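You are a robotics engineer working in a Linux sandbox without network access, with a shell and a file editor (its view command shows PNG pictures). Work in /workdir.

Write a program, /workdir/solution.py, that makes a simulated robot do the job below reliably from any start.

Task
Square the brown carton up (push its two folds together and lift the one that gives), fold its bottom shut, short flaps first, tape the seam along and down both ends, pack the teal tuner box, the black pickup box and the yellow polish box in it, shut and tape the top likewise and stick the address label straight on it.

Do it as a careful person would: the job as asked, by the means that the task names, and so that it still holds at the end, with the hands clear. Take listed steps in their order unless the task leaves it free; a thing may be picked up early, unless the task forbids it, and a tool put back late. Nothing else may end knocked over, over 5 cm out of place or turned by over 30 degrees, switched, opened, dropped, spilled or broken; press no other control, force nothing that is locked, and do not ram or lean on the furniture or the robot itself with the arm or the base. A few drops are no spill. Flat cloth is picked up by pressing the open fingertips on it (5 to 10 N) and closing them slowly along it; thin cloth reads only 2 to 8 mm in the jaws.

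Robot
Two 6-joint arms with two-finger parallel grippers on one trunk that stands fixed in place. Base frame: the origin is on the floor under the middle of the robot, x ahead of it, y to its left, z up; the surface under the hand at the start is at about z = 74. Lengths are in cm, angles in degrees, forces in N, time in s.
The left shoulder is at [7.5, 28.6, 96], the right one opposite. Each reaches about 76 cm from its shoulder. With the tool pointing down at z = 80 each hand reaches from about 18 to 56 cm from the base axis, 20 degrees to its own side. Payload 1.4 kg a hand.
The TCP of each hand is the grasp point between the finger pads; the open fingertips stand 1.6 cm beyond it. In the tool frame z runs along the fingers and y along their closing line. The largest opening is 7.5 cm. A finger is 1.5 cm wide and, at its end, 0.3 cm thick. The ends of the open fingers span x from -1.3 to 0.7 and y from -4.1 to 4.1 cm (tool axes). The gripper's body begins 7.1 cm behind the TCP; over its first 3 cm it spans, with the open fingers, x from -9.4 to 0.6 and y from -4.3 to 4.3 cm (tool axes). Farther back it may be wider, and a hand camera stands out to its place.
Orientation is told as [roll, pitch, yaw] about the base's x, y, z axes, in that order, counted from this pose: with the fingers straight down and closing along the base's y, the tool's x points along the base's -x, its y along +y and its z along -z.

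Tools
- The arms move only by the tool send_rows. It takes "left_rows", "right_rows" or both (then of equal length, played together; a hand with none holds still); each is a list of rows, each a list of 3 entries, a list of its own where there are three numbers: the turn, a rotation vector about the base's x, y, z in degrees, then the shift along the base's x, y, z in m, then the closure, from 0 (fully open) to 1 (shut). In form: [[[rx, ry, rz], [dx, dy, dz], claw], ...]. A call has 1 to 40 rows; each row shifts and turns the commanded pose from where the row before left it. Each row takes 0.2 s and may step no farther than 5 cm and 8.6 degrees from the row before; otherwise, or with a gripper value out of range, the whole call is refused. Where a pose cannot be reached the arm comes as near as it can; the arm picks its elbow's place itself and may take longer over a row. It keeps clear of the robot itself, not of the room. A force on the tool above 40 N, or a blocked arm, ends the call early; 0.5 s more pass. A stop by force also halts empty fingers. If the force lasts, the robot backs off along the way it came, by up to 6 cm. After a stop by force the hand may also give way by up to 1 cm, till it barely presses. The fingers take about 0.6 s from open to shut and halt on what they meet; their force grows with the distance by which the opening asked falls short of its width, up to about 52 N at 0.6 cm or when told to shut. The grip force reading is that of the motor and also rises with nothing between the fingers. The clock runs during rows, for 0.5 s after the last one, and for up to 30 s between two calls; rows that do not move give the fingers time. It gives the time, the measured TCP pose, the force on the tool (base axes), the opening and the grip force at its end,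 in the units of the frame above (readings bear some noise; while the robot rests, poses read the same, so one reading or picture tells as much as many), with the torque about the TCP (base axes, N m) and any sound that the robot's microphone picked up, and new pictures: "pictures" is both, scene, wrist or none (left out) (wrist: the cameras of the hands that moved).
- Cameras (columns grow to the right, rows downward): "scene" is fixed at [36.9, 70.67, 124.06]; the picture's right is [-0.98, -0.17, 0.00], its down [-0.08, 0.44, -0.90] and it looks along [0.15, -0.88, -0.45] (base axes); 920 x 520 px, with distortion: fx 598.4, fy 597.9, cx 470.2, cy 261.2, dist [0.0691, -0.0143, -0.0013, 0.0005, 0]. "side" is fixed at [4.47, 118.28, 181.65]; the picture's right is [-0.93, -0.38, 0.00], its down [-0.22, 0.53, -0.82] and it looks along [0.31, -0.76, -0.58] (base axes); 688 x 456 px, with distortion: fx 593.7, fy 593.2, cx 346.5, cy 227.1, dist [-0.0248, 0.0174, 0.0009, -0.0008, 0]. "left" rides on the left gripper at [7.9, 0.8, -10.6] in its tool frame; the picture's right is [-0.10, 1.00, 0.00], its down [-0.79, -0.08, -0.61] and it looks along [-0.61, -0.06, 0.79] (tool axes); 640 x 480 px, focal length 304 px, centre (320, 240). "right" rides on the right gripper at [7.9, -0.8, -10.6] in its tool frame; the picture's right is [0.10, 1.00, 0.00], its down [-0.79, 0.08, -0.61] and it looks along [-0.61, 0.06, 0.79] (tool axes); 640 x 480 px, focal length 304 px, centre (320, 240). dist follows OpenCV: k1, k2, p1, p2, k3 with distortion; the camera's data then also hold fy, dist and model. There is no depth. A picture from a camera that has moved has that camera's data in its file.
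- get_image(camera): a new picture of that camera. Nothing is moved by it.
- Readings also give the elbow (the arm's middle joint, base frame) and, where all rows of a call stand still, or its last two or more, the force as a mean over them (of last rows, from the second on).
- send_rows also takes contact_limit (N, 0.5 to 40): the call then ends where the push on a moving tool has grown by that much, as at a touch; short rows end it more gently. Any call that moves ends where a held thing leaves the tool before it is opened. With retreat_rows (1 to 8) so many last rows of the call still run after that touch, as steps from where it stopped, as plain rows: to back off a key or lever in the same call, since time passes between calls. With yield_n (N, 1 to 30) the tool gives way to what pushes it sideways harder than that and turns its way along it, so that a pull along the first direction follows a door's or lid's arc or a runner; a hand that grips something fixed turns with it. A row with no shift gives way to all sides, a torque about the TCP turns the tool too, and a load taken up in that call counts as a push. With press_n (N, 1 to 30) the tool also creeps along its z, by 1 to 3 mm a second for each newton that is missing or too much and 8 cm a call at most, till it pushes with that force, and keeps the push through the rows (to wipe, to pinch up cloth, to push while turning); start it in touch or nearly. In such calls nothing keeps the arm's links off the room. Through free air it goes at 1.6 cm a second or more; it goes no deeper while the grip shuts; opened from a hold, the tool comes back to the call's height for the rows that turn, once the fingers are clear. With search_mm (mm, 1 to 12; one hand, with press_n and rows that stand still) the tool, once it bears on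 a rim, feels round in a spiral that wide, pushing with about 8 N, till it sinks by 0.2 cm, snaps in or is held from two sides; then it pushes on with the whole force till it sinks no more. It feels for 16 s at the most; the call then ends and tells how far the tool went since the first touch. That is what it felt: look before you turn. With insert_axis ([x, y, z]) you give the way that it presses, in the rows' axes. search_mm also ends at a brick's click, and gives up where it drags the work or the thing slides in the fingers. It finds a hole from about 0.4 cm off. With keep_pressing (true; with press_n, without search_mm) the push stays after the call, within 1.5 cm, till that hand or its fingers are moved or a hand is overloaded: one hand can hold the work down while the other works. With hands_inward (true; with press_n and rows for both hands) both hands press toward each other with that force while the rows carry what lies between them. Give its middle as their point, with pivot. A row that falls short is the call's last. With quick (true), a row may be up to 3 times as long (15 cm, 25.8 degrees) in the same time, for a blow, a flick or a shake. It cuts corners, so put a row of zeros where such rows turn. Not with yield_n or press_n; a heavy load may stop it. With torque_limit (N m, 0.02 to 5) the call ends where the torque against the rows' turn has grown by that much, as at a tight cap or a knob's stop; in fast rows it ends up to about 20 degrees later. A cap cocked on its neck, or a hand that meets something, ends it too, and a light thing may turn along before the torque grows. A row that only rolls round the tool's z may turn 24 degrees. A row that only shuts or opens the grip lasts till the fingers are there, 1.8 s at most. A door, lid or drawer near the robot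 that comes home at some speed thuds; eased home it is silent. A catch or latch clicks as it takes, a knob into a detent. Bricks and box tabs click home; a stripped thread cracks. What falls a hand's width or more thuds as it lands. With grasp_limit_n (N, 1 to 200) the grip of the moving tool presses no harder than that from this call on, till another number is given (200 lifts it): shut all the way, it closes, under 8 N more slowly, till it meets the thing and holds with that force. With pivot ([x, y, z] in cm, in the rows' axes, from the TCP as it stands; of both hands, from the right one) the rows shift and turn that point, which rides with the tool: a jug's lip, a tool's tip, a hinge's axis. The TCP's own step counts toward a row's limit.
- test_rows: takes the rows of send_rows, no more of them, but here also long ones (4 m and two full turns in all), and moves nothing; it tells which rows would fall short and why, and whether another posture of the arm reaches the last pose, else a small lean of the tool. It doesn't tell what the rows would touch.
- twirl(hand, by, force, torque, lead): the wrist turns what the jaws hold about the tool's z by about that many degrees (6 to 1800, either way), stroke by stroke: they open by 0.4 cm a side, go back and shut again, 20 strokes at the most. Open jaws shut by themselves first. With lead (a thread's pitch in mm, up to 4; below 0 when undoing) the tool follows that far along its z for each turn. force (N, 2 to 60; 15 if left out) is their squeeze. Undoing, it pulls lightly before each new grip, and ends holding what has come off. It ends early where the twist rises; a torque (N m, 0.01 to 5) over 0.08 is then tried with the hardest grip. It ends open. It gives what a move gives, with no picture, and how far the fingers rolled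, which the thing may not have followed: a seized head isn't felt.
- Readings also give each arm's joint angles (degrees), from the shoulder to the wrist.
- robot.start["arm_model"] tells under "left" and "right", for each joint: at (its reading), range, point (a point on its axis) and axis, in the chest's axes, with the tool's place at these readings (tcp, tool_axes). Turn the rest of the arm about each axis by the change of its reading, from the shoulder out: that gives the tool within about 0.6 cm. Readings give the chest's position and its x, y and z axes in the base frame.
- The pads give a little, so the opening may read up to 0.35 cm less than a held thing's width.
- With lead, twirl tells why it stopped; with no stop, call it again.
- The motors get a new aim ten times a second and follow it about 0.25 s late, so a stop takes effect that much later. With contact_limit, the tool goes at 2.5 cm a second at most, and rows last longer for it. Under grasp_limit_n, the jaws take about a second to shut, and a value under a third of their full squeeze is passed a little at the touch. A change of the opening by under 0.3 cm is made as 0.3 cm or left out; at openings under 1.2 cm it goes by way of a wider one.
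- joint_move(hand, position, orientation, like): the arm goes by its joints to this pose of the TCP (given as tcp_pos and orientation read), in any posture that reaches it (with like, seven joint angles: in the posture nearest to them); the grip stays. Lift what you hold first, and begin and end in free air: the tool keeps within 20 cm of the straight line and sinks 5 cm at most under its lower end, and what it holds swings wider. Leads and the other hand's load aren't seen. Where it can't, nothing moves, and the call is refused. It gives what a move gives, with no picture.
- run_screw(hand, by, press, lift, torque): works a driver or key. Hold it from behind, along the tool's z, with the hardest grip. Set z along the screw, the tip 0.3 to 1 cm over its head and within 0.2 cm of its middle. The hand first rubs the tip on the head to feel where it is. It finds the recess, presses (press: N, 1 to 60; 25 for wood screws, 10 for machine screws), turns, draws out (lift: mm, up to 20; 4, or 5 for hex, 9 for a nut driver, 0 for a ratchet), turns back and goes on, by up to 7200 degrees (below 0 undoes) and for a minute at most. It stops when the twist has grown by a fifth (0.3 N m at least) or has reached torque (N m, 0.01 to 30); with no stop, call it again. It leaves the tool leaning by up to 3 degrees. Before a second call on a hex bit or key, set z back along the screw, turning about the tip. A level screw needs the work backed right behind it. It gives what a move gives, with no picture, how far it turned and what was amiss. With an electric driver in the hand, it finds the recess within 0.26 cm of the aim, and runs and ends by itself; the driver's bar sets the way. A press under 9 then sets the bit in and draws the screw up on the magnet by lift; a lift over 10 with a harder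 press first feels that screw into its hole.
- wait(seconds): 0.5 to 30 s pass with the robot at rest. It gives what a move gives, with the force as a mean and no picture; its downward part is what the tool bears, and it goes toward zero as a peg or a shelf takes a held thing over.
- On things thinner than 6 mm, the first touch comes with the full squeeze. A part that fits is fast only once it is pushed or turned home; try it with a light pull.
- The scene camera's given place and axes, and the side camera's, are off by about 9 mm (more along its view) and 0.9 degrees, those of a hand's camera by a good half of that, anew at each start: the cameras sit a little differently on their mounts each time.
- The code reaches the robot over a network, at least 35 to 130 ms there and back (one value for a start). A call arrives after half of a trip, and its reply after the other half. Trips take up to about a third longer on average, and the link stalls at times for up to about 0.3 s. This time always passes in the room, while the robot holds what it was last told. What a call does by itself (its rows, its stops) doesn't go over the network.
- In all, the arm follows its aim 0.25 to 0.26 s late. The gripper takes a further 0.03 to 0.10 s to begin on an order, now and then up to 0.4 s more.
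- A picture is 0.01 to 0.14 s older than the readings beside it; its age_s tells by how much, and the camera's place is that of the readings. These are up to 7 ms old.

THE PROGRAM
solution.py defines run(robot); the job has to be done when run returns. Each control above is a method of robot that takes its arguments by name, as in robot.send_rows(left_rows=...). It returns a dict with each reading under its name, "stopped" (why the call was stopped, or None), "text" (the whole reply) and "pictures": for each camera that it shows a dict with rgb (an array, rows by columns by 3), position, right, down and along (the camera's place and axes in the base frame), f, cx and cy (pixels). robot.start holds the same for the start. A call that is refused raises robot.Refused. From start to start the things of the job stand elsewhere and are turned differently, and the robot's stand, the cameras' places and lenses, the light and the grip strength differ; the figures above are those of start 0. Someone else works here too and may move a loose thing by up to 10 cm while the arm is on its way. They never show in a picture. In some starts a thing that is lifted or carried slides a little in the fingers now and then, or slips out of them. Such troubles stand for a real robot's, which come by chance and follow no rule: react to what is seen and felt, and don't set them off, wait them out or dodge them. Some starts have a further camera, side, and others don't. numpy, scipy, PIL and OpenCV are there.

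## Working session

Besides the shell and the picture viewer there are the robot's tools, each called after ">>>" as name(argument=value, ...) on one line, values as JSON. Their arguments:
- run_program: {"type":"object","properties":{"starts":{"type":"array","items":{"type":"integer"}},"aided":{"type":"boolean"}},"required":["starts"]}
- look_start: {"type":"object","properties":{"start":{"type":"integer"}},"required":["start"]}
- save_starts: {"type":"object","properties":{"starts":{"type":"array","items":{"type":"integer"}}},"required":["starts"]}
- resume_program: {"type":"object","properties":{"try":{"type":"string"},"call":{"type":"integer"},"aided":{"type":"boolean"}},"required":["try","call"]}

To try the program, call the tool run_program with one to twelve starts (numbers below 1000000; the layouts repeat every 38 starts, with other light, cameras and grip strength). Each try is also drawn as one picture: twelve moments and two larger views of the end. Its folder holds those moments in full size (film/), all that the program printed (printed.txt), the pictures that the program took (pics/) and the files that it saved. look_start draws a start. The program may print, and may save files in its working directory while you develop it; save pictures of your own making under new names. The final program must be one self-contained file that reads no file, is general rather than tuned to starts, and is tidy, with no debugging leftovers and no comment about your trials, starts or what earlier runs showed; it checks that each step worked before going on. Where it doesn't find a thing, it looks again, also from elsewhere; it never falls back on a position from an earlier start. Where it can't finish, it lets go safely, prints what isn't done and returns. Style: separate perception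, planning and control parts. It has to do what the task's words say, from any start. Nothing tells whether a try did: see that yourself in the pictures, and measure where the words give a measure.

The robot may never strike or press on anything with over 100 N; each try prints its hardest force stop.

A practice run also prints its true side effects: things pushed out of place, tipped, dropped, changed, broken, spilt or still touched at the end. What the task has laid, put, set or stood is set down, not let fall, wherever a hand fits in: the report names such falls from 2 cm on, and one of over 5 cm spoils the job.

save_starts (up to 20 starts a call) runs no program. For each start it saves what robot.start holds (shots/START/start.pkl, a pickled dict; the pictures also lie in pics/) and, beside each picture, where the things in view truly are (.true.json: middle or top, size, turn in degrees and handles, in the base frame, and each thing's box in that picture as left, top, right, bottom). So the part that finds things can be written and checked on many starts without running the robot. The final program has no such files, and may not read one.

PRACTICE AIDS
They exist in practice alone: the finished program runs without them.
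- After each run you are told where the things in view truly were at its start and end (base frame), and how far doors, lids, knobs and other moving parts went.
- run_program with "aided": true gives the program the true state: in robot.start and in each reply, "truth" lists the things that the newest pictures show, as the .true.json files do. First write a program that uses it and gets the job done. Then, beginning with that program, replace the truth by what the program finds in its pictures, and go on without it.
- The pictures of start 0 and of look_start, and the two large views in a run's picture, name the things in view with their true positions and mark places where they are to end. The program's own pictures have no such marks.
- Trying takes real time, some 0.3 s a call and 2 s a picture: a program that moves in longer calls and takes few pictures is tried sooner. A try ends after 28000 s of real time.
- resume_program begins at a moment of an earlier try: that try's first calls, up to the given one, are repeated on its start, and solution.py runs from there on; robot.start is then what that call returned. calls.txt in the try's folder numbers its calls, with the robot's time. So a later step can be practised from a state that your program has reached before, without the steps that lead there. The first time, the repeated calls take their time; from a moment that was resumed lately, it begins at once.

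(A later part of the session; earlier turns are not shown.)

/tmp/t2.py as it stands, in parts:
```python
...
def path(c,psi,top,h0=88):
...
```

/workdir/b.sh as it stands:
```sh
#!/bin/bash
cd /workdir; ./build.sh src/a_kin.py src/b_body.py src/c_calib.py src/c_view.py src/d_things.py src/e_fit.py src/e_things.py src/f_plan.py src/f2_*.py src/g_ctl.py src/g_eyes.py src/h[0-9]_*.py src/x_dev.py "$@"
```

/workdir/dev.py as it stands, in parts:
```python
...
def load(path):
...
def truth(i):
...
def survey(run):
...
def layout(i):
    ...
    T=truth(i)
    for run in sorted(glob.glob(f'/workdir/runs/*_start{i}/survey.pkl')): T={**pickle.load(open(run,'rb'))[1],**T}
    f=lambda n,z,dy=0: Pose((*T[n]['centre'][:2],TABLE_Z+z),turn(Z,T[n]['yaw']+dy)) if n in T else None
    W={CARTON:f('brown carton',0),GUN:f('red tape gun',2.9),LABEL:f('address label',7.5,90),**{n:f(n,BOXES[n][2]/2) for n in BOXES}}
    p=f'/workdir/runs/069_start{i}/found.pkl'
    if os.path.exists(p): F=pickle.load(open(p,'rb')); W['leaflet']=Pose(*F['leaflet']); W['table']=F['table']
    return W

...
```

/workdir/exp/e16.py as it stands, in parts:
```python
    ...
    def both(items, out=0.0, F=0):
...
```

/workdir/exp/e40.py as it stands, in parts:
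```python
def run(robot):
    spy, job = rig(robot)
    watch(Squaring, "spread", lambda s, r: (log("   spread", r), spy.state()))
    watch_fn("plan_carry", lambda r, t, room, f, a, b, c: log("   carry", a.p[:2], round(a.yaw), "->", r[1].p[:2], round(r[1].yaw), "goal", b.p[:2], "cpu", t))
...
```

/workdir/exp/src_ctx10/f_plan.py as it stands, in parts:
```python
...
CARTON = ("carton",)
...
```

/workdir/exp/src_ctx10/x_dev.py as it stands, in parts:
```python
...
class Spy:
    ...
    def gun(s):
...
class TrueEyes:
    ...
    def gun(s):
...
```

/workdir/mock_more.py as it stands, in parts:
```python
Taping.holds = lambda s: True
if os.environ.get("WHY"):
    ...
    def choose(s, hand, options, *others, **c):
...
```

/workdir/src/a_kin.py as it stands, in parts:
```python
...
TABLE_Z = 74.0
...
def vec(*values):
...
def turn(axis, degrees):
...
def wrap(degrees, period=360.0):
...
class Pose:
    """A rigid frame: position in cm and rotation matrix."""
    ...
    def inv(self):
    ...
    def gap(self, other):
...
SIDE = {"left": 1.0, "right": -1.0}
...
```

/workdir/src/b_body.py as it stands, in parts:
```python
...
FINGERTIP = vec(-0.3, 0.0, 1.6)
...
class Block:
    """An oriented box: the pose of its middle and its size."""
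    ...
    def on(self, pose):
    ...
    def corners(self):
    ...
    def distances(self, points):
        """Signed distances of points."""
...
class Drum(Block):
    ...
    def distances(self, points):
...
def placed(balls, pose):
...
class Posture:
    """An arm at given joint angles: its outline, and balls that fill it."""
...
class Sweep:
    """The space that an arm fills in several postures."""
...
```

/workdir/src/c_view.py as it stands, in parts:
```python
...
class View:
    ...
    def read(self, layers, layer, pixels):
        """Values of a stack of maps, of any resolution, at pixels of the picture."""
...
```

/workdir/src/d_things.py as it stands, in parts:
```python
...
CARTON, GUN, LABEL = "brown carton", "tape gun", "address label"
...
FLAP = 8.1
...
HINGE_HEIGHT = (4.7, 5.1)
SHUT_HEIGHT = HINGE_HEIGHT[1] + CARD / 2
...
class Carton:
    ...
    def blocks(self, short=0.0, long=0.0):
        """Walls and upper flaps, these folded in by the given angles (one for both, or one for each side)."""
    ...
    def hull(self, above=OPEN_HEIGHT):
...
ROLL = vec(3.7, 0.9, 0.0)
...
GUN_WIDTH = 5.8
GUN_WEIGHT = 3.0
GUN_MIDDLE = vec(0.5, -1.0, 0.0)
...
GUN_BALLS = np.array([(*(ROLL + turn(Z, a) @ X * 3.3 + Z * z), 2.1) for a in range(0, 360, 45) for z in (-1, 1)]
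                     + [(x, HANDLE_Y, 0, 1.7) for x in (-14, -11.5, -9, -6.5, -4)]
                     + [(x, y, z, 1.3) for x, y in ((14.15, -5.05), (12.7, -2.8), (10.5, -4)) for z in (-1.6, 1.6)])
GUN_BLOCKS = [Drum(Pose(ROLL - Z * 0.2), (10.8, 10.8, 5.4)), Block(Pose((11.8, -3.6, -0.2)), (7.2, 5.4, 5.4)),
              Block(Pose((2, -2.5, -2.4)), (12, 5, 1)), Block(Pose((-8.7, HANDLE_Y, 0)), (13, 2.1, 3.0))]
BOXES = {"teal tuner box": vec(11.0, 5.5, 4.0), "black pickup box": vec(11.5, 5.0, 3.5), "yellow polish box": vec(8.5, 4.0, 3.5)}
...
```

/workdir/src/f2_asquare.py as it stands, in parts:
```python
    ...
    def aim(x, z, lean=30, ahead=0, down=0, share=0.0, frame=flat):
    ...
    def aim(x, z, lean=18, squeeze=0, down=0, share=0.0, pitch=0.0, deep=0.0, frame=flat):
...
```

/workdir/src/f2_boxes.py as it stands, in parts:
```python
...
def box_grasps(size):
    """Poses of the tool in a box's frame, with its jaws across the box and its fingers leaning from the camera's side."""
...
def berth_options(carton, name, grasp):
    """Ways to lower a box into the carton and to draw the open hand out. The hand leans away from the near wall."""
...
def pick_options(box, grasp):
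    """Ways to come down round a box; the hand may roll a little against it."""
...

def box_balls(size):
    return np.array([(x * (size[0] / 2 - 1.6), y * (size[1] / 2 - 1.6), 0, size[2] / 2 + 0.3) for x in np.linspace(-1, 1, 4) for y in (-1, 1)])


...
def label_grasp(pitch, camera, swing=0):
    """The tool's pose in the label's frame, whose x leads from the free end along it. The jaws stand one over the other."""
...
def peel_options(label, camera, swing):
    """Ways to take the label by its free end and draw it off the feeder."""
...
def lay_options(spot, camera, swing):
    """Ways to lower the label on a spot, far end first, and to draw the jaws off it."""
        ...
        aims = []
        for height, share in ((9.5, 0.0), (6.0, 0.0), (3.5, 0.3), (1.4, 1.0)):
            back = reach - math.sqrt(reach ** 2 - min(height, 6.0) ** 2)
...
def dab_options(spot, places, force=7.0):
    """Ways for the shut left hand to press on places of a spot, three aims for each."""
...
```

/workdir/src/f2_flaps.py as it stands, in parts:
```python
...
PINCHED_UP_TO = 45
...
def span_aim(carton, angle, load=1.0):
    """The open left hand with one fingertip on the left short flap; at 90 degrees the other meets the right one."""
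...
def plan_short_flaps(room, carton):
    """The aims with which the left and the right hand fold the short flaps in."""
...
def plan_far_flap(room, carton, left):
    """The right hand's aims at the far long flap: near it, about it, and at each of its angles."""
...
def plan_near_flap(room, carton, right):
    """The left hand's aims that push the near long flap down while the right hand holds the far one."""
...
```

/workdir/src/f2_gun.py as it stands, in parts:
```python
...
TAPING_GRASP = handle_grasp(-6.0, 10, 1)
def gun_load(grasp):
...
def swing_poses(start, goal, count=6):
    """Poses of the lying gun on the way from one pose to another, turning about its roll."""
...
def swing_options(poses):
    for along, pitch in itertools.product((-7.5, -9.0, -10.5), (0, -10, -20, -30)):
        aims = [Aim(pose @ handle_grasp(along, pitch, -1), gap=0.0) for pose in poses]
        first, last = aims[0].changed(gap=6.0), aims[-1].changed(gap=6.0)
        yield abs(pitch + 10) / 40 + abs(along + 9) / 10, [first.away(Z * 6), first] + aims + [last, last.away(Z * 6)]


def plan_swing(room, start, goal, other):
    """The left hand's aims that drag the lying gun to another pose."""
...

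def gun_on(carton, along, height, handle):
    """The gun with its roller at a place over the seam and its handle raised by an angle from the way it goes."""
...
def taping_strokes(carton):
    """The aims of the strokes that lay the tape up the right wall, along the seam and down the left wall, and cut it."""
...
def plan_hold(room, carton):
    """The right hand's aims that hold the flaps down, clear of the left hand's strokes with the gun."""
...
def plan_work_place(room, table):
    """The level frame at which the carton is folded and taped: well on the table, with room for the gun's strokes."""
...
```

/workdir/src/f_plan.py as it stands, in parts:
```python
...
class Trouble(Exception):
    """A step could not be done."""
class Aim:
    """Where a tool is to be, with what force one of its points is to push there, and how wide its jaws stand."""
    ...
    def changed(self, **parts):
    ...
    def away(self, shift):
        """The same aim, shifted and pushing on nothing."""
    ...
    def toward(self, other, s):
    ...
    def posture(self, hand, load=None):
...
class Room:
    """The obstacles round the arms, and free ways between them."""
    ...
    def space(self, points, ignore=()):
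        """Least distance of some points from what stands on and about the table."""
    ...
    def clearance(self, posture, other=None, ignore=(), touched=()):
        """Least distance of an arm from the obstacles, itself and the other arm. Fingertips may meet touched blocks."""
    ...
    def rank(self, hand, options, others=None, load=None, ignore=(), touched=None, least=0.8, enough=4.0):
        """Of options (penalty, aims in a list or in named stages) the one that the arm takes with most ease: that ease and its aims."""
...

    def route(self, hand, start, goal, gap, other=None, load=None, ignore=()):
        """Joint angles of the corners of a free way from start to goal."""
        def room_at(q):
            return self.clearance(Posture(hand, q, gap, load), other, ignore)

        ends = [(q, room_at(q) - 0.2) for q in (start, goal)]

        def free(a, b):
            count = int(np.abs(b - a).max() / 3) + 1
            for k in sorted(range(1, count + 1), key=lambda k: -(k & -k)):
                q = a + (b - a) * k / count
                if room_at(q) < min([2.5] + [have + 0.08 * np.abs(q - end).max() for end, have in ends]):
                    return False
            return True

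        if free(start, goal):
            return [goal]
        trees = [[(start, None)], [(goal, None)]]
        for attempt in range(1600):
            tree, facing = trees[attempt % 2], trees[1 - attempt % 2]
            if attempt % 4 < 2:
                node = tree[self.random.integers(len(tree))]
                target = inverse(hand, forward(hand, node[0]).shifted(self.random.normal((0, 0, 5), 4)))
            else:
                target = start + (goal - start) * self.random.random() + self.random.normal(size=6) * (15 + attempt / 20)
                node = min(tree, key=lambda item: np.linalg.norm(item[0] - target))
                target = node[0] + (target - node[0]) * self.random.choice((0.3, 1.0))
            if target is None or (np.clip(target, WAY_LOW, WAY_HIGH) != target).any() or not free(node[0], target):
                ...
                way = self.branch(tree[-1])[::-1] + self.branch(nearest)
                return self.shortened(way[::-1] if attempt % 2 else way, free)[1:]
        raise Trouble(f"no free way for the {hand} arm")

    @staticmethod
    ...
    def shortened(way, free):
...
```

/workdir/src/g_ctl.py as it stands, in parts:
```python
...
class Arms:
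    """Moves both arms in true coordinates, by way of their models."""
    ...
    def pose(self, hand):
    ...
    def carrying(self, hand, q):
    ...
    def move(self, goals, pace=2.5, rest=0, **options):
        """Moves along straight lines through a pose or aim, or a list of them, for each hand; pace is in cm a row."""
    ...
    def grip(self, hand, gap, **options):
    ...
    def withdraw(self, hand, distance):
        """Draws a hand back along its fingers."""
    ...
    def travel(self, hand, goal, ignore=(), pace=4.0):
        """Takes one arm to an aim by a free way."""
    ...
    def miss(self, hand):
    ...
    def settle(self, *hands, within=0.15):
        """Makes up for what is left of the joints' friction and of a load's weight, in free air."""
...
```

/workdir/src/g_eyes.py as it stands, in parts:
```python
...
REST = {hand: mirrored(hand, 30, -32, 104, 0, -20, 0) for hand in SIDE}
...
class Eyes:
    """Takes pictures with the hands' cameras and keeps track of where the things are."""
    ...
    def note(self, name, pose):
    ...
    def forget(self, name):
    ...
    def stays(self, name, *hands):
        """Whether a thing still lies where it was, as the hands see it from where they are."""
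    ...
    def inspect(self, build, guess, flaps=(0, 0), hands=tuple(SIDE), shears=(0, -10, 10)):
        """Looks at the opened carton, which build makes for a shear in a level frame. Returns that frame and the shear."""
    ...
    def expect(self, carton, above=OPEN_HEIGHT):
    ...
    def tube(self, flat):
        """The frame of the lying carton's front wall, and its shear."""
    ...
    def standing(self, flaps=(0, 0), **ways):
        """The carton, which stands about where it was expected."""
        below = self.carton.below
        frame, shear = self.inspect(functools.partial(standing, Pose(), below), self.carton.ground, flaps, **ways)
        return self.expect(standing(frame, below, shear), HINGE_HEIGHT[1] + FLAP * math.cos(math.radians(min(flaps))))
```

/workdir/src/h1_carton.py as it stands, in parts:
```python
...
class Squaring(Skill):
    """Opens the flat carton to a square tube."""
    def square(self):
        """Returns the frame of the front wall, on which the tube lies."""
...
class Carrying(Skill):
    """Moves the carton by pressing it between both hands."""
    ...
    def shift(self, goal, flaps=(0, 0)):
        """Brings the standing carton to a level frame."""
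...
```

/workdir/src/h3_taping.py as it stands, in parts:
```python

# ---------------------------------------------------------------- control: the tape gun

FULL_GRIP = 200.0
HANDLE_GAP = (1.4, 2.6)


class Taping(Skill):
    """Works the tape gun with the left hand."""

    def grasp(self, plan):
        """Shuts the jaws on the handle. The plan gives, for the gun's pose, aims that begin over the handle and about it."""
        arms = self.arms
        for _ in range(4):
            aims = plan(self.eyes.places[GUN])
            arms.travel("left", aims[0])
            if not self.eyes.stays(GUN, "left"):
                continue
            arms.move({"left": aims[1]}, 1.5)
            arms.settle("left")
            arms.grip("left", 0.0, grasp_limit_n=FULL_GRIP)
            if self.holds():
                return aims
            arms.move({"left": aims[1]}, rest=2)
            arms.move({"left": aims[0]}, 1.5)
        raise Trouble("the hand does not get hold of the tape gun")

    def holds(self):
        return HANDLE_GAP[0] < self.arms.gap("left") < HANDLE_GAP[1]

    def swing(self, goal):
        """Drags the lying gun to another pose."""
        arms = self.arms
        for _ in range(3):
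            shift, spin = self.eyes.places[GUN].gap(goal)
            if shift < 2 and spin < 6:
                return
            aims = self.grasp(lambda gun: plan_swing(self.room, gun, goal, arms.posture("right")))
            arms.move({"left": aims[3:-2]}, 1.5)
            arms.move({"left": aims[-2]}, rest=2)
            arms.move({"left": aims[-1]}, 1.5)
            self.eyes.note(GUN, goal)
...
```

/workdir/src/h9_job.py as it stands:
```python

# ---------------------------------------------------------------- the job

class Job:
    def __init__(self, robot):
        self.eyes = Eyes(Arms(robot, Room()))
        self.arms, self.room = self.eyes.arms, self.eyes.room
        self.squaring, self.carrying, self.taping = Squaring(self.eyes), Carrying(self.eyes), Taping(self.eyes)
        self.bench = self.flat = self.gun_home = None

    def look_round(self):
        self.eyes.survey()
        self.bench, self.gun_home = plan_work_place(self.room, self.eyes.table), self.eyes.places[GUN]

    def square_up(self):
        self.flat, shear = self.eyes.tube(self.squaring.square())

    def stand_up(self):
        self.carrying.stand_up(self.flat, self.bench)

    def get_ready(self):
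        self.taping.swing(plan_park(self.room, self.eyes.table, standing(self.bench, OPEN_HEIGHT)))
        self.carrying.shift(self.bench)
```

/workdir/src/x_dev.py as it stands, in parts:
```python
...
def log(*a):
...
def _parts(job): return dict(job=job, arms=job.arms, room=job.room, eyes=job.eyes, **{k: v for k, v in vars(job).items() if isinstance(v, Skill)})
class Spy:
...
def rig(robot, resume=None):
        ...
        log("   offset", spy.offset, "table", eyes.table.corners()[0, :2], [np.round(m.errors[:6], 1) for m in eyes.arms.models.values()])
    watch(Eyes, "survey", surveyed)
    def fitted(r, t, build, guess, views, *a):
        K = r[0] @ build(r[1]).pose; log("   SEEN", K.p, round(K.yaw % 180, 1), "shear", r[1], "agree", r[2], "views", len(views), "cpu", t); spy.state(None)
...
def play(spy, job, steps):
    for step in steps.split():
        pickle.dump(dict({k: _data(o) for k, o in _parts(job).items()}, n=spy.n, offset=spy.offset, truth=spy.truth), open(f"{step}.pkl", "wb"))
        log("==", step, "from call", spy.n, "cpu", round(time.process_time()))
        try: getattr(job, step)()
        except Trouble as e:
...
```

```bash
cd /workdir; python3 - <<'E'
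import re
def sub(path, old, new, n=1):
    s = open(path).read(); assert s.count(old) >= 1, (path, old); open(path, 'w').write(s.replace(old, new) if n == 0 else s.replace(old, new, n))
p='src/f2_gun.py'
sub(p, "(0, -10, -20, -30)):", "(20, 10, 0, -10, -20, -30)):")
sub(p, "abs(pitch + 10) / 40", "abs(pitch) / 40")
s=open(p).read()
a=s.index("def plan_swing"); b=s.index("def gun_on")
s=s[:a]+'''def plan_swing(room, start, goals, other):
    """The left hand's aims that drag the lying gun to the first of some poses that it can be brought to."""
    for goal in goals:
        poses = swing_poses(start, goal)
        if min(room.space(pose(GUN_BALLS[:, :3]), [GUN]) for pose in poses[1:]) < 2.6:
            continue
        touched = [[block.on(pose) for block in GUN_BLOCKS[:2]] for pose in poses[:1] * 2 + poses + poses[-1:] * 2]
        aims = room.rank("left", swing_options(poses), other, ignore=(GUN, "table"), touched=touched, least=0.4, enough=2.0)[1]
        if aims:
            return aims, goal
    raise Trouble("there is no room to turn the tape gun")


def taking_aims(gun):
    around = Aim(gun @ TAPING_GRASP, gap=6.0)
    return [around.away(Z * 6), around]


def taking_ease(room, gun):
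    return min(room.ease("left", aim, ignore=(GUN, "table")) for aim in taking_aims(gun))


def plan_parks(room, table):
    """The poses in which the gun may lie for the left hand to take it up for taping, the best first."""
    def worth(gun):
        return min(taking_ease(room, gun), room.space(gun(GUN_BALLS[:, :3]), [GUN]) / 2 - 1, -table.distances(gun(GUN_MIDDLE) - Z * 10))

    parks = [Pose((x, y, TABLE_Z + GUN_WIDTH / 2), turn(Z, heading)) @ Pose(-ROLL)
             for x, y, heading in itertools.product((34, 37, 40, 43), (24, 27, 30), (40, 47, 54))]
    return sorted((gun for gun in parks if worth(gun) > 0.8), key=lambda gun: 0.03 * abs(gun.yaw - 47) + 0.05 * np.linalg.norm(gun(ROLL)[:2] - (37, 28)) - worth(gun))


'''+s[b:]
open(p,'w').write(s)

p='src/f_plan.py'
sub(p, '''    def route(self, hand, start, goal, gap, other=None, load=None, ignore=()):
        """Joint angles of the corners of a free way from start to goal."""
        def room_at(q):
            return self.clearance(Posture(hand, q, gap, load), other, ignore)

        ends = [(q, room_at(q) - 0.2) for q in (start, goal)]

        def free(a, b):
            count = int(np.abs(b - a).max() / 3) + 1
            for k in sorted(range(1, count + 1), key=lambda k: -(k & -k)):
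                q = a + (b - a) * k / count
                if room_at(q) < min([2.5] + [have + 0.08 * np.abs(q - end).max() for end, have in ends]):
                    return False
            return True

        if free(start, goal):
            return [goal]
        trees = [[(start, None)], [(goal, None)]]
        for attempt in range(1600):
''', '''    def route(self, hand, start, goal, gap, other=None, load=None, ignore=()):
        """Joint angles of the corners of a free way from start to goal; it keeps a margin, less so near its ends."""
        def room_at(q):
            return self.clearance(Posture(hand, q, gap, load), other, ignore)

        def free(a, b, margin):
            count = int(np.abs(b - a).max() / 3) + 1
            for k in sorted(range(1, count + 1), key=lambda k: -(k & -k)):
                q = a + (b - a) * k / count
                if room_at(q) < min([margin] + [have + margin / 30 * np.abs(q - end).max() for end, have in ends]):
                    return False
            return True

        ends = [(q, room_at(q) - 0.2) for q in (start, goal)]
        for margin in (2.5, 1.4, 0.6):
            way = self.explore(hand, start, goal, functools.partial(free, margin=margin))
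            if way:
                return way
        raise Trouble(f"no free way for the {hand} arm")

    def explore(self, hand, start, goal, free):
        """Grows a tree of free steps from each end till they meet."""
        if free(start, goal):
            return [goal]
        trees = [[(start, None)], [(goal, None)]]
        for attempt in range(1000):
''')
sub(p, '''                return self.shortened(way[::-1] if attempt % 2 else way, free)[1:]
        raise Trouble(f"no free way for the {hand} arm")
''', '''                return self.shortened(way[::-1] if attempt % 2 else way, free)[1:]
        return None
''')

p='src/g_eyes.py'
sub(p, '''        below = self.carton.below
        frame, shear = self.inspect(functools.partial(standing, Pose(), below), self.carton.ground, flaps, **ways)
        return self.expect(standing(frame, below, shear), HINGE_HEIGHT[1] + FLAP * math.cos(math.radians(min(flaps))))
''', '''        below, above = self.carton.below, SHUT_HEIGHT + FLAP * max(0, math.cos(math.radians(np.hstack(flaps).min())))
        self.expect(self.carton, above)
        frame, shear = self.inspect(functools.partial(standing, Pose(), below), self.carton.ground, flaps, **ways)
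        return self.expect(standing(frame, below, shear), above)
''')

p='src/f2_boxes.py'
sub(p, '''def box_balls(size):''', '''def plan_packing(room, carton, name, pose, other):
    """A grasp on a box, and the right hand's aims that pick it up and that put it into the carton."""
    box = Block(pose, BOXES[name])
    beside = [block for near in BOXES if near != name for block in room.blocks.get(near, ())]
    best, plan = -math.inf, None
    for penalty, grasp in sorted(box_grasps(box.size), key=lambda option: option[0]):
        if 1.2 - penalty <= best:
            break
        conditions = dict(least=max(0.1, best + penalty), enough=1.2)
        ease, pick = room.rank("right", pick_options(box, grasp), other, ignore=(*BOXES, "table"), touched=[beside] * 3, **conditions)
        if pick:
            more, berth = room.rank("right", berth_options(carton, name, grasp), other, ignore=[CARTON], touched=[carton.blocks()] * 10, **conditions)
            if berth:
                best, plan = min(ease, more) - penalty, (grasp, pick, berth)
    if plan is None:
        raise Trouble(f"the hand has no room to take the {name}")
    return plan


def box_balls(size):''')
sub(p, '''        for height, share in ((9.5, 0.0), (6.0, 0.0), (3.5, 0.3), (1.4, 1.0)):''', '''        for height, share in ((9.5, 0.0), (6.0, 0.0), (3.5, 0.3), (2.8 * math.sin(math.radians(pitch)) + 0.3, 1.0)):''')
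open(p,'a').write('''

LABEL_OFFSET = 3.2
LABEL_BALLS = np.array([(x, y, -drop, 2.0) for x, drop in ((-1, 0.5), (3.5, 2.5)) for y in (-2, 2)])
DAB_ROWS = [[(x, y) for y in (0, -2.6, 2.6)] for x in (4.4, 1.5, -1.5, -4.4)]


def plan_label(room, carton, label, other):
    """The right hand's grasp on the label, its aims for peeling it, and the spot on one long flap where it is to lie."""
    best, plan, lid = -math.inf, None, [[carton.hull(SHUT_HEIGHT)]] * 7
    for camera, swing in itertools.product((1, -1), (0, -20, 20, -40, 40)):
        ease, peel = room.rank("right", peel_options(label, camera, swing), other, ignore=[LABEL], enough=2.0)
        for half, side in itertools.product((0, 180), (1, -1)) if peel else ():
            spot = carton.pose @ Pose((0, side * LABEL_OFFSET, SHUT_HEIGHT), turn(Z, half))
            more = room.rank("right", lay_options(spot, camera, swing), ignore=[CARTON], touched=lid, least=0.2, enough=2.0)[0]
            if min(ease, more) - abs(swing) / 25 > best:
                best, plan = min(ease, more) - abs(swing) / 25, ((camera, swing), peel, spot)
    if plan is None:
        raise Trouble("the hand has no room to take it")
    return plan


def plan_laying(room, carton, spot, style):
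    """The right hand's aims that lay the label, and the left hand's that press its far half on meanwhile."""
    lay = room.choose("right", lay_options(spot, *style), ignore=[CARTON], touched=[[carton.hull(SHUT_HEIGHT)]] * 7, least=0.2)
    holder = Sweep([aim.posture("right") for aim in lay[3:]])
    return lay, room.choose("left", dab_options(spot, [row[0] for row in DAB_ROWS[:2]]), holder, ignore=[CARTON])
''')

open('src/h2_folding.py','w').write('''

# ---------------------------------------------------------------- control: folding the flaps

FULL_GRIP = 200.0
SHUT = (90, 90)


class Folding(Skill):
    """Folds the four flaps of the carton's upper end in and holds them down."""

    def shut(self):
        """Leaves the right hand pressing across the seam; returns its aims for moving beside it."""
        self.short_flaps()
        self.long_flaps(self.far_flap())
        return self.hold_down()

    def short_flaps(self):
        """The open left hand is left holding them, with a fingertip on each."""
        arms, carton = self.arms, self.eyes.carton
        left, right = plan_short_flaps(self.room, carton)
        arms.travel("left", left[0])
        arms.travel("right", right[0])
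        arms.move({"left": left[1], "right": right[1]})
        arms.settle(*SIDE)
        arms.move({"left": left[2:], "right": right[2:]}, 1.0)
        arms.move({"left": [left[5].away(0), left[4].away(0), left[3].away(Z), span_aim(carton, 28, 0)]}, 1.2)
        arms.settle("left")
        arms.move({"left": [span_aim(carton, *station) for station in ((45, 0.2), (60, 0.5), (76, 0.9), (93, 1.0))]}, 1.0)
        seam = carton.pose.R[:, 0]
        arms.move({"left": arms.aim["left"].changed(push=-Z * 6, point=vec(0.7, 0, 1.6)),
                   "right": [right[7].away(shift) for shift in (0, Z * 2 - seam * 2, Z * 9 - seam * 6)]}, 1.5)

    def far_flap(self):
        """Bends the far long flap over the short ones; the right hand keeps hold of it. Returns that hand's aims."""
        arms, carton = self.arms, self.eyes.standing((90, 0), hands=["right"])
        far = plan_far_flap(self.room, carton, arms.posture("left"))
        arms.travel("right", far[0])
        arms.move({"right": far[1]}, 1.2)
        arms.settle("right")
        arms.grip("right", 0.0, grasp_limit_n=FULL_GRIP)
        arms.move({"right": far[3:5]}, 1.0)
        arms.withdraw("left", 12)
        arms.move({"right": [far[5], far[5].changed(gap=far[6].gap)] + far[6:]}, 1.0)
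        arms.move({"right": [far[6].away(0), far[5].changed(gap=far[6].gap), far[5]]}, 1.0)
        return far

    def long_flaps(self, far):
        """Bends the near long flap down, while the right hand braces the carton by the far one; both stay half shut."""
        arms, carton = self.arms, self.eyes.standing((85, (0, PINCHED_UP_TO)), hands=["left"])
        near = plan_near_flap(self.room, carton, arms.posture("right"))
        arms.travel("left", near[0])
        arms.move({"left": near[1]}, 1.2)
        arms.settle("left")
        yielding = [far[5]] * 6 + [far[5].toward(far[4], 0.5)]
        against = [aim.changed(push=aim.push - other.push * vec(0.9, 0.9, 0)) for aim, other in zip(yielding, near[2:])]
        arms.move({"left": near[2:], "right": against}, 0.8)
        arms.move({"left": [aim.away(0) for aim in near[7:4:-1]] + [near[5].away(Z * 4 + carton.pose.R[:, 1] * 2)]}, 1.5)
        arms.move({"right": far[4].changed(gap=3.0).away(0)}, rest=1)
        arms.withdraw("right", 5)

    def hold_down(self):
        arms, carton = self.arms, self.eyes.standing((85, 40))
        arms.travel("left", REST["left"])
        aims = plan_hold(self.room, carton)
        arms.travel("right", aims[0])
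        arms.settle("right")
        arms.move({"right": aims[1:5]}, 0.8)
        self.eyes.expect(carton, SHUT_HEIGHT + 1)
        return aims[5:]
''')

open('src/h3_taping.py','w').write('''

# ---------------------------------------------------------------- control: the tape gun

HANDLE_GAP = (1.4, 2.6)


class Taping(Skill):
    """Works the tape gun with the left hand."""

    def grasp(self, over, around):
        """Shuts the jaws on the handle, unless the gun no longer lies where it did. Returns whether they hold it."""
        arms = self.arms
        arms.travel("left", over)
        if not self.eyes.stays(GUN, "left"):
            return False
        arms.move({"left": around}, 1.5)
        arms.settle("left")
        arms.grip("left", 0.0, grasp_limit_n=FULL_GRIP)
        if not self.holds():
            self.let_go(around, over)
        return self.holds()

    def holds(self):
        return HANDLE_GAP[0] < self.arms.gap("left") < HANDLE_GAP[1]

    def let_go(self, around, over):
        self.arms.move({"left": around}, rest=2)
        self.arms.move({"left": over}, 1.5)

    def swing(self, goals):
        """Drags the lying gun to one of some poses. Returns whether it did."""
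        aims, goal = plan_swing(self.room, self.eyes.places[GUN], goals, self.arms.posture("right"))
        if not self.grasp(*aims[:2]):
            return False
        self.arms.move({"left": aims[3:-2]}, 1.5)
        self.let_go(*aims[-2:])
        self.eyes.note(GUN, goal)
        self.eyes.stays(GUN, "left")
        return True

    def pick_up(self):
        """Turns the gun on the table till it can be taken as taping needs it, and lifts it."""
        arms, eyes = self.arms, self.eyes
        for _ in range(7):
            if taking_ease(self.room, eyes.places[GUN]) < 0.6:
                self.swing(plan_parks(self.room, eyes.table))
            elif self.grasp(*taking_aims(eyes.places[GUN])):
                eyes.forget(GUN)
                arms.load["left"], arms.weight["left"] = gun_load(TAPING_GRASP), (GUN_WEIGHT, TAPING_GRASP.inv()(GUN_MIDDLE))
                arms.move({"left": arms.aim["left"].away(Z * 7)}, 1.2)
                return
        raise Trouble("the hand does not get hold of the tape gun")

    def lay_down(self):
        arms, parks = self.arms, plan_parks(self.room, self.eyes.table)
        if not parks:
            raise Trouble("there is no room to lay the tape gun down")
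        over, around = taking_aims(parks[0])
        arms.travel("left", over.changed(gap=0.0))
        arms.settle("left")
        arms.move({"left": around.changed(gap=0.0, push=-Z * 3)}, 0.8)
        arms.load["left"], arms.weight["left"] = None, (0.0, FINGERTIP)
        self.let_go(around, over)
        self.eyes.note(GUN, parks[0])
        self.eyes.stays(GUN, "left")

    def stroke(self, aims):
        self.arms.move({"left": aims}, 0.7)

    def tape(self, aside):
        """Tapes the seam while the right hand holds the flaps down; aside are its aims for making way."""
        arms, strokes = self.arms, taping_strokes(self.eyes.carton)
        arms.travel("left", strokes["near"][0])
        arms.move({"left": strokes["near"][1]}, 1.0)
        arms.settle("left")
        for name in ("start", "up", "over"):
            self.stroke(strokes[name])
        arms.move({"right": aside}, 1.0)
        for name in ("along", "down", "cut"):
            self.stroke(strokes[name])
        arms.move({"right": [aside[1], aside[1].away(Z * 3)]}, 1.5)
''')

open('src/h4_packing.py','w').write('''

# ---------------------------------------------------------------- control: the boxes and the label

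BOX_GRIP = 25.0


class Packing(Skill):
    """Puts the boxes into the carton with the right hand."""

    def pack(self, name):
        for _ in range(6):
            grasp, pick, berth = plan_packing(self.room, self.eyes.carton, name, self.eyes.places[name], self.arms.posture("left"))
            if self.pick_up(name, grasp, pick) and self.put_in(name, berth):
                return
        raise Trouble(f"the hand does not get hold of the {name}")

    def holds(self, name):
        return abs(self.arms.gap("right") - BOXES[name][1]) < 0.6

    def pick_up(self, name, grasp, aims):
        arms = self.arms
        arms.travel("right", aims[0])
        if not self.eyes.stays(name, "right"):
            return False
        arms.move({"right": aims[1]}, 1.2)
        arms.settle("right")
        arms.grip("right", 0.0, grasp_limit_n=BOX_GRIP)
        if not self.holds(name):
            arms.move({"right": aims[1]}, rest=2)
            arms.move({"right": aims[0]}, 1.5)
            return False
        self.eyes.forget(name)
        arms.load["right"] = placed(box_balls(BOXES[name]), grasp.inv())
        arms.move({"right": aims[2].changed(gap=0.0)}, 1.5)
        return True

    def put_in(self, name, aims):
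        arms, down = self.arms, [aim.changed(gap=0.0) for aim in aims[:5]]
        arms.travel("right", down[0])
        arms.move({"right": down[1:4]}, 1.5)
        arms.settle("right")
        arms.move({"right": down[4].changed(push=-Z * 3)}, 0.5)
        arms.grip("right", aims[5].gap + 0.2)
        arms.load["right"] = None
        arms.move({"right": aims[5:]}, 1.5)
        return True


class Labelling(Skill):
    """Peels the label off its feeder with the right hand and sticks it on the carton with both."""

    def peel(self):
        arms, eyes = self.arms, self.eyes
        for _ in range(4):
            style, aims, spot = plan_label(self.room, eyes.carton, eyes.places[LABEL], arms.posture("left"))
            arms.travel("right", aims[0])
            if not eyes.stays(LABEL, "right"):
                continue
            arms.settle("right")
            arms.move({"right": aims[1]}, 0.8)
            arms.settle("right")
            arms.grip("right", 0.0, grasp_limit_n=FULL_GRIP)
            arms.move({"right": aims[2]}, 0.5)
            arms.move({"right": aims[3]}, 0.8)
            arms.load["right"] = placed(LABEL_BALLS, label_grasp(20, *style).inv())
            return style, spot
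        raise Trouble("the hand does not get hold of it")

    def lay(self, style, spot):
        arms = self.arms
        lay, dabs = plan_laying(self.room, self.eyes.carton, spot, style)
        arms.travel("right", lay[0])
        arms.settle("right")
        arms.load["right"] = None
        arms.move({"right": lay[1:4]}, 0.8)
        arms.travel("left", dabs[0].away(Z * 2))
        arms.settle("left")
        arms.move({"left": dabs[:5]}, 0.8)
        arms.move({"right": lay[4]}, rest=2)
        arms.move({"right": lay[5]}, 0.6)
        arms.move({"right": lay[6], "left": dabs[5]}, 1.5)
        arms.travel("right", REST["right"])

    def press(self, spot):
        arms = self.arms
        dabs = self.room.choose("left", dab_options(spot, sum(DAB_ROWS, [])), arms.posture("right"), ignore=[CARTON])
        arms.travel("left", dabs[0].away(Z))
        arms.settle("left")
        arms.move({"left": dabs + [dabs[-1].away(Z * 4)]}, 0.8)
''')

open('src/h9_job.py','w').write('''

# ---------------------------------------------------------------- the job

class Job:
    def __init__(self, robot):
        self.eyes = Eyes(Arms(robot, Room()))
        self.arms, self.room = self.eyes.arms, self.eyes.room
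        self.squaring, self.carrying, self.folding = Squaring(self.eyes), Carrying(self.eyes), Folding(self.eyes)
        self.taping, self.packing, self.labelling = Taping(self.eyes), Packing(self.eyes), Labelling(self.eyes)
        self.bench = self.flat = self.gun_home = self.aside = None

    def look_round(self):
        self.eyes.survey()
        self.bench, self.gun_home = plan_work_place(self.room, self.eyes.table), self.eyes.places[GUN]

    def square_up(self):
        self.flat, shear = self.eyes.tube(self.squaring.square())

    def stand_up(self):
        self.carrying.stand_up(self.flat, self.bench)
        self.carrying.shift(self.bench)

    def fold(self):
        self.aside = self.folding.shut()

    def tape(self):
        self.taping.pick_up()
        self.taping.tape(self.aside)
        self.taping.lay_down()
        self.eyes.standing(SHUT, shears=[0])

    def turn_over(self):
        self.carrying.turn_over(self.bench)
        self.carrying.shift(self.bench)

    def pack(self):
        self.arms.travel("left", REST["left"])
        for name in BOXES:
            self.packing.pack(name)
        self.eyes.standing(shears=[0])

    def label(self):
        self.arms.travel("left", REST["left"])
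        style, spot = self.labelling.peel()
        self.labelling.lay(style, spot)
        self.labelling.press(spot)

    def tidy_up(self):
        self.taping.swing([self.gun_home])
        for hand in SIDE:
            self.arms.travel(hand, REST[hand])
''')
p='src/x_dev.py'
sub(p, '''    for step in steps.split():
        pickle.dump(dict({k: _data(o) for k, o in _parts(job).items()}, n=spy.n, offset=spy.offset, truth=spy.truth), open(f"{step}.pkl", "wb"))
        log("==", step, "from call", spy.n, "cpu", round(time.process_time()))
        try: getattr(job, step)()''', '''    for step in steps.split():
        pickle.dump(dict({k: _data(o) for k, o in _parts(job).items()}, n=spy.n, offset=spy.offset, truth=spy.truth), open(f"{step}.pkl", "wb"))
        log("==", step, "from call", spy.n, "cpu", round(time.process_time()))
        try: getattr(job, step.rstrip("2"))()''')
sub(p, '''    watch(Eyes, "survey", surveyed)''', '''    watch(Eyes, "survey", surveyed)
    watch_fn("find_leaflet", lambda r, t, views, table: pickle.dump((dict(leaflet=(r.p, r.R), table=table.corners()[0, :2]), spy.truth), open("world.pkl", "wb")))''')
sub('dev.py', '''    f=lambda n,z,dy=0''', '''    worlds=[pickle.load(open(p,'rb')) for p in sorted(glob.glob(f'/workdir/runs/*_start{i}/world.pkl'))[:1]]
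    for F,t in worlds: T={**t,**T}
    f=lambda n,z,dy=0''')
sub('dev.py', '''    if os.path.exists(p): F=pickle.load(open(p,'rb')); W['leaflet']=Pose(*F['leaflet']); W['table']=F['table']''', '''    for F in [pickle.load(open(p,'rb'))] if os.path.exists(p) else [w[0] for w in worlds]: W['leaflet']=Pose(*F['leaflet']); W['table']=F['table']''')
open('exp/e41.py','w').write('''ALL = "look_round square_up stand_up fold tape turn_over pack fold2 tape2 label tidy_up"
def hooks(spy, job):
    watch(Squaring, "spread", lambda s, r: (log("   spread", r), spy.state()))
    watch_fn("plan_carry", lambda r, t, room, f, a, b, c: log("   carry", a.p[:2], round(a.yaw), "->", r[1].p[:2], round(r[1].yaw), "goal", b.p[:2], round(b.yaw), "cpu", t))
    watch_fn("plan_swing", lambda r, t, *a: log("   swing", r[1](ROLL)[:2], round(r[1].yaw), "cpu", t))
    for name in ("short_flaps", "far_flap", "long_flaps", "hold_down"):
        watch(Folding, name, lambda s, r, *a, name=name: (log("   after", name, *[s.arms.miss(h) for h in SIDE]), spy.state()))
    watch(Taping, "stroke", lambda s, r, aims: log("   stroke miss", s.eyes.carton.pose.R.T @ s.arms.miss("left")))
    watch(Packing, "put_in", lambda s, r, name, aims: name in spy.truth and log("   in carton", name, s.eyes.carton.pose.inv()(spy.truth[name]["centre"] + spy.offset), spy.truth[name].get("tilt")))
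    def label(s, r, *a):
        spy.get_image(camera="scene"); t = spy.truth.get("address label"); K = s.eyes.carton.pose
        if t: log("   label", K.inv()(t["centre"] + spy.offset), wrap(t["yaw"] + 90 - K.yaw, 180), t.get("tilt"))
    for name in ("peel", "lay", "press"): watch(Labelling, name, label)
''')
open('exp/all.py','w').write('''def run(robot):
    spy, job = rig(robot); hooks(spy, job); play(spy, job, ALL)
''')
E
sed -i '1a Packing.holds = lambda s, n: True' mock_more.py
sed -i 's/Taping.holds = lambda s: True/Taping.holds = lambda s: s.arms.gap("left") < 1/' mock_more.py
cat > m.sh <<'E'
#!/bin/bash
# mock on two cores: m.sh [layouts...]
cd /workdir; export OMP_NUM_THREADS=1
if [ $# = 0 ]; then A=h0; B=h1; else A=""; B=""; k=0; for i in "$@"; do if [ $((k%2)) = 0 ]; then A="$A $i"; else B="$B $i"; fi; k=$((k+1)); done; fi
M=a python3 mock.py $A > /tmp/a.txt 2>&1 &
if [ -n "$B" ]; then M=b python3 mock.py $B > /tmp/b.txt 2>&1; else : > /tmp/b.txt; fi; wait
cat /tmp/a.txt /tmp/b.txt | grep -v "^trouble in\|^all done" | sed 's/all done//; s/trouble in \([a-z_0-9]*\) .*/\1/' | tr -d '"' | sed -z 's/\n    robot time/ t/g' | cut -c1-260
E
chmod +x m.sh; ./b.sh exp/e41.py exp/all.py; time ./m.sh
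```

```text
1 tape t 220 cpu 19 [!! TROUBLE there is no room to turn the tape gun ['tape:2194', 'pick_up:2041', 'swing:2027', 'g:2285', 'plan_swing:1430']\n]
3  t 610 cpu 35 []
7 tape t 202 cpu 13 [!! TROUBLE there is no room to turn the tape gun ['tape:2194', 'pick_up:2041', 'swing:2027', 'g:2285', 'plan_swing:1430']\n]
11  t 620 cpu 36 []
14  t 604 cpu 31 []
16  t 599 cpu 27 []
23  t 599 cpu 37 []
29  t 601 cpu 36 []
31  t 603 cpu 28 []
34 tape t 215 cpu 14 [!! TROUBLE there is no room to turn the tape gun ['tape:2194', 'pick_up:2041', 'swing:2027', 'g:2285', 'plan_swing:1430']\n]
37  t 604 cpu 39 []
2  t 608 cpu 39 []
6  t 597 cpu 32 []
8 fold t 285 cpu 17 [!! TROUBLE the right hand has no room to work ['fold:2191', 'shut:1940', 'g:2278', 'hold_down:1989', 'plan_hold:1485', 'choose:967']\n]
12 tape t 198 cpu 9 [!! TROUBLE there is no room to turn the tape gun ['tape:2194', 'pick_up:2041', 'swing:2027', 'g:2285', 'plan_swing:1430']\n]
15  t 610 cpu 30 []
21 tape t 269 cpu 13 [!! TROUBLE there is no room to turn the tape gun ['tape:2194', 'pick_up:2041', 'swing:2027', 'g:2285', 'plan_swing:1430']\n]
28 tape t 197 cpu 12 [!! TROUBLE there is no room to turn the tape gun ['tape:2194', 'pick_up:2041', 'swing:2027', 'g:2285', 'plan_swing:1430']\n]
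30  t 630 cpu 47 []
33 tape t 197 cpu 20 [!! TROUBLE there is no room to turn the tape gun ['tape:2194', 'pick_up:2041', 'swing:2027', 'g:2285', 'plan_swing:1430']\n]
35  t 600 cpu 34 []
real	5m15.325s
user	9m22.490s
sys	0m1.488s
```

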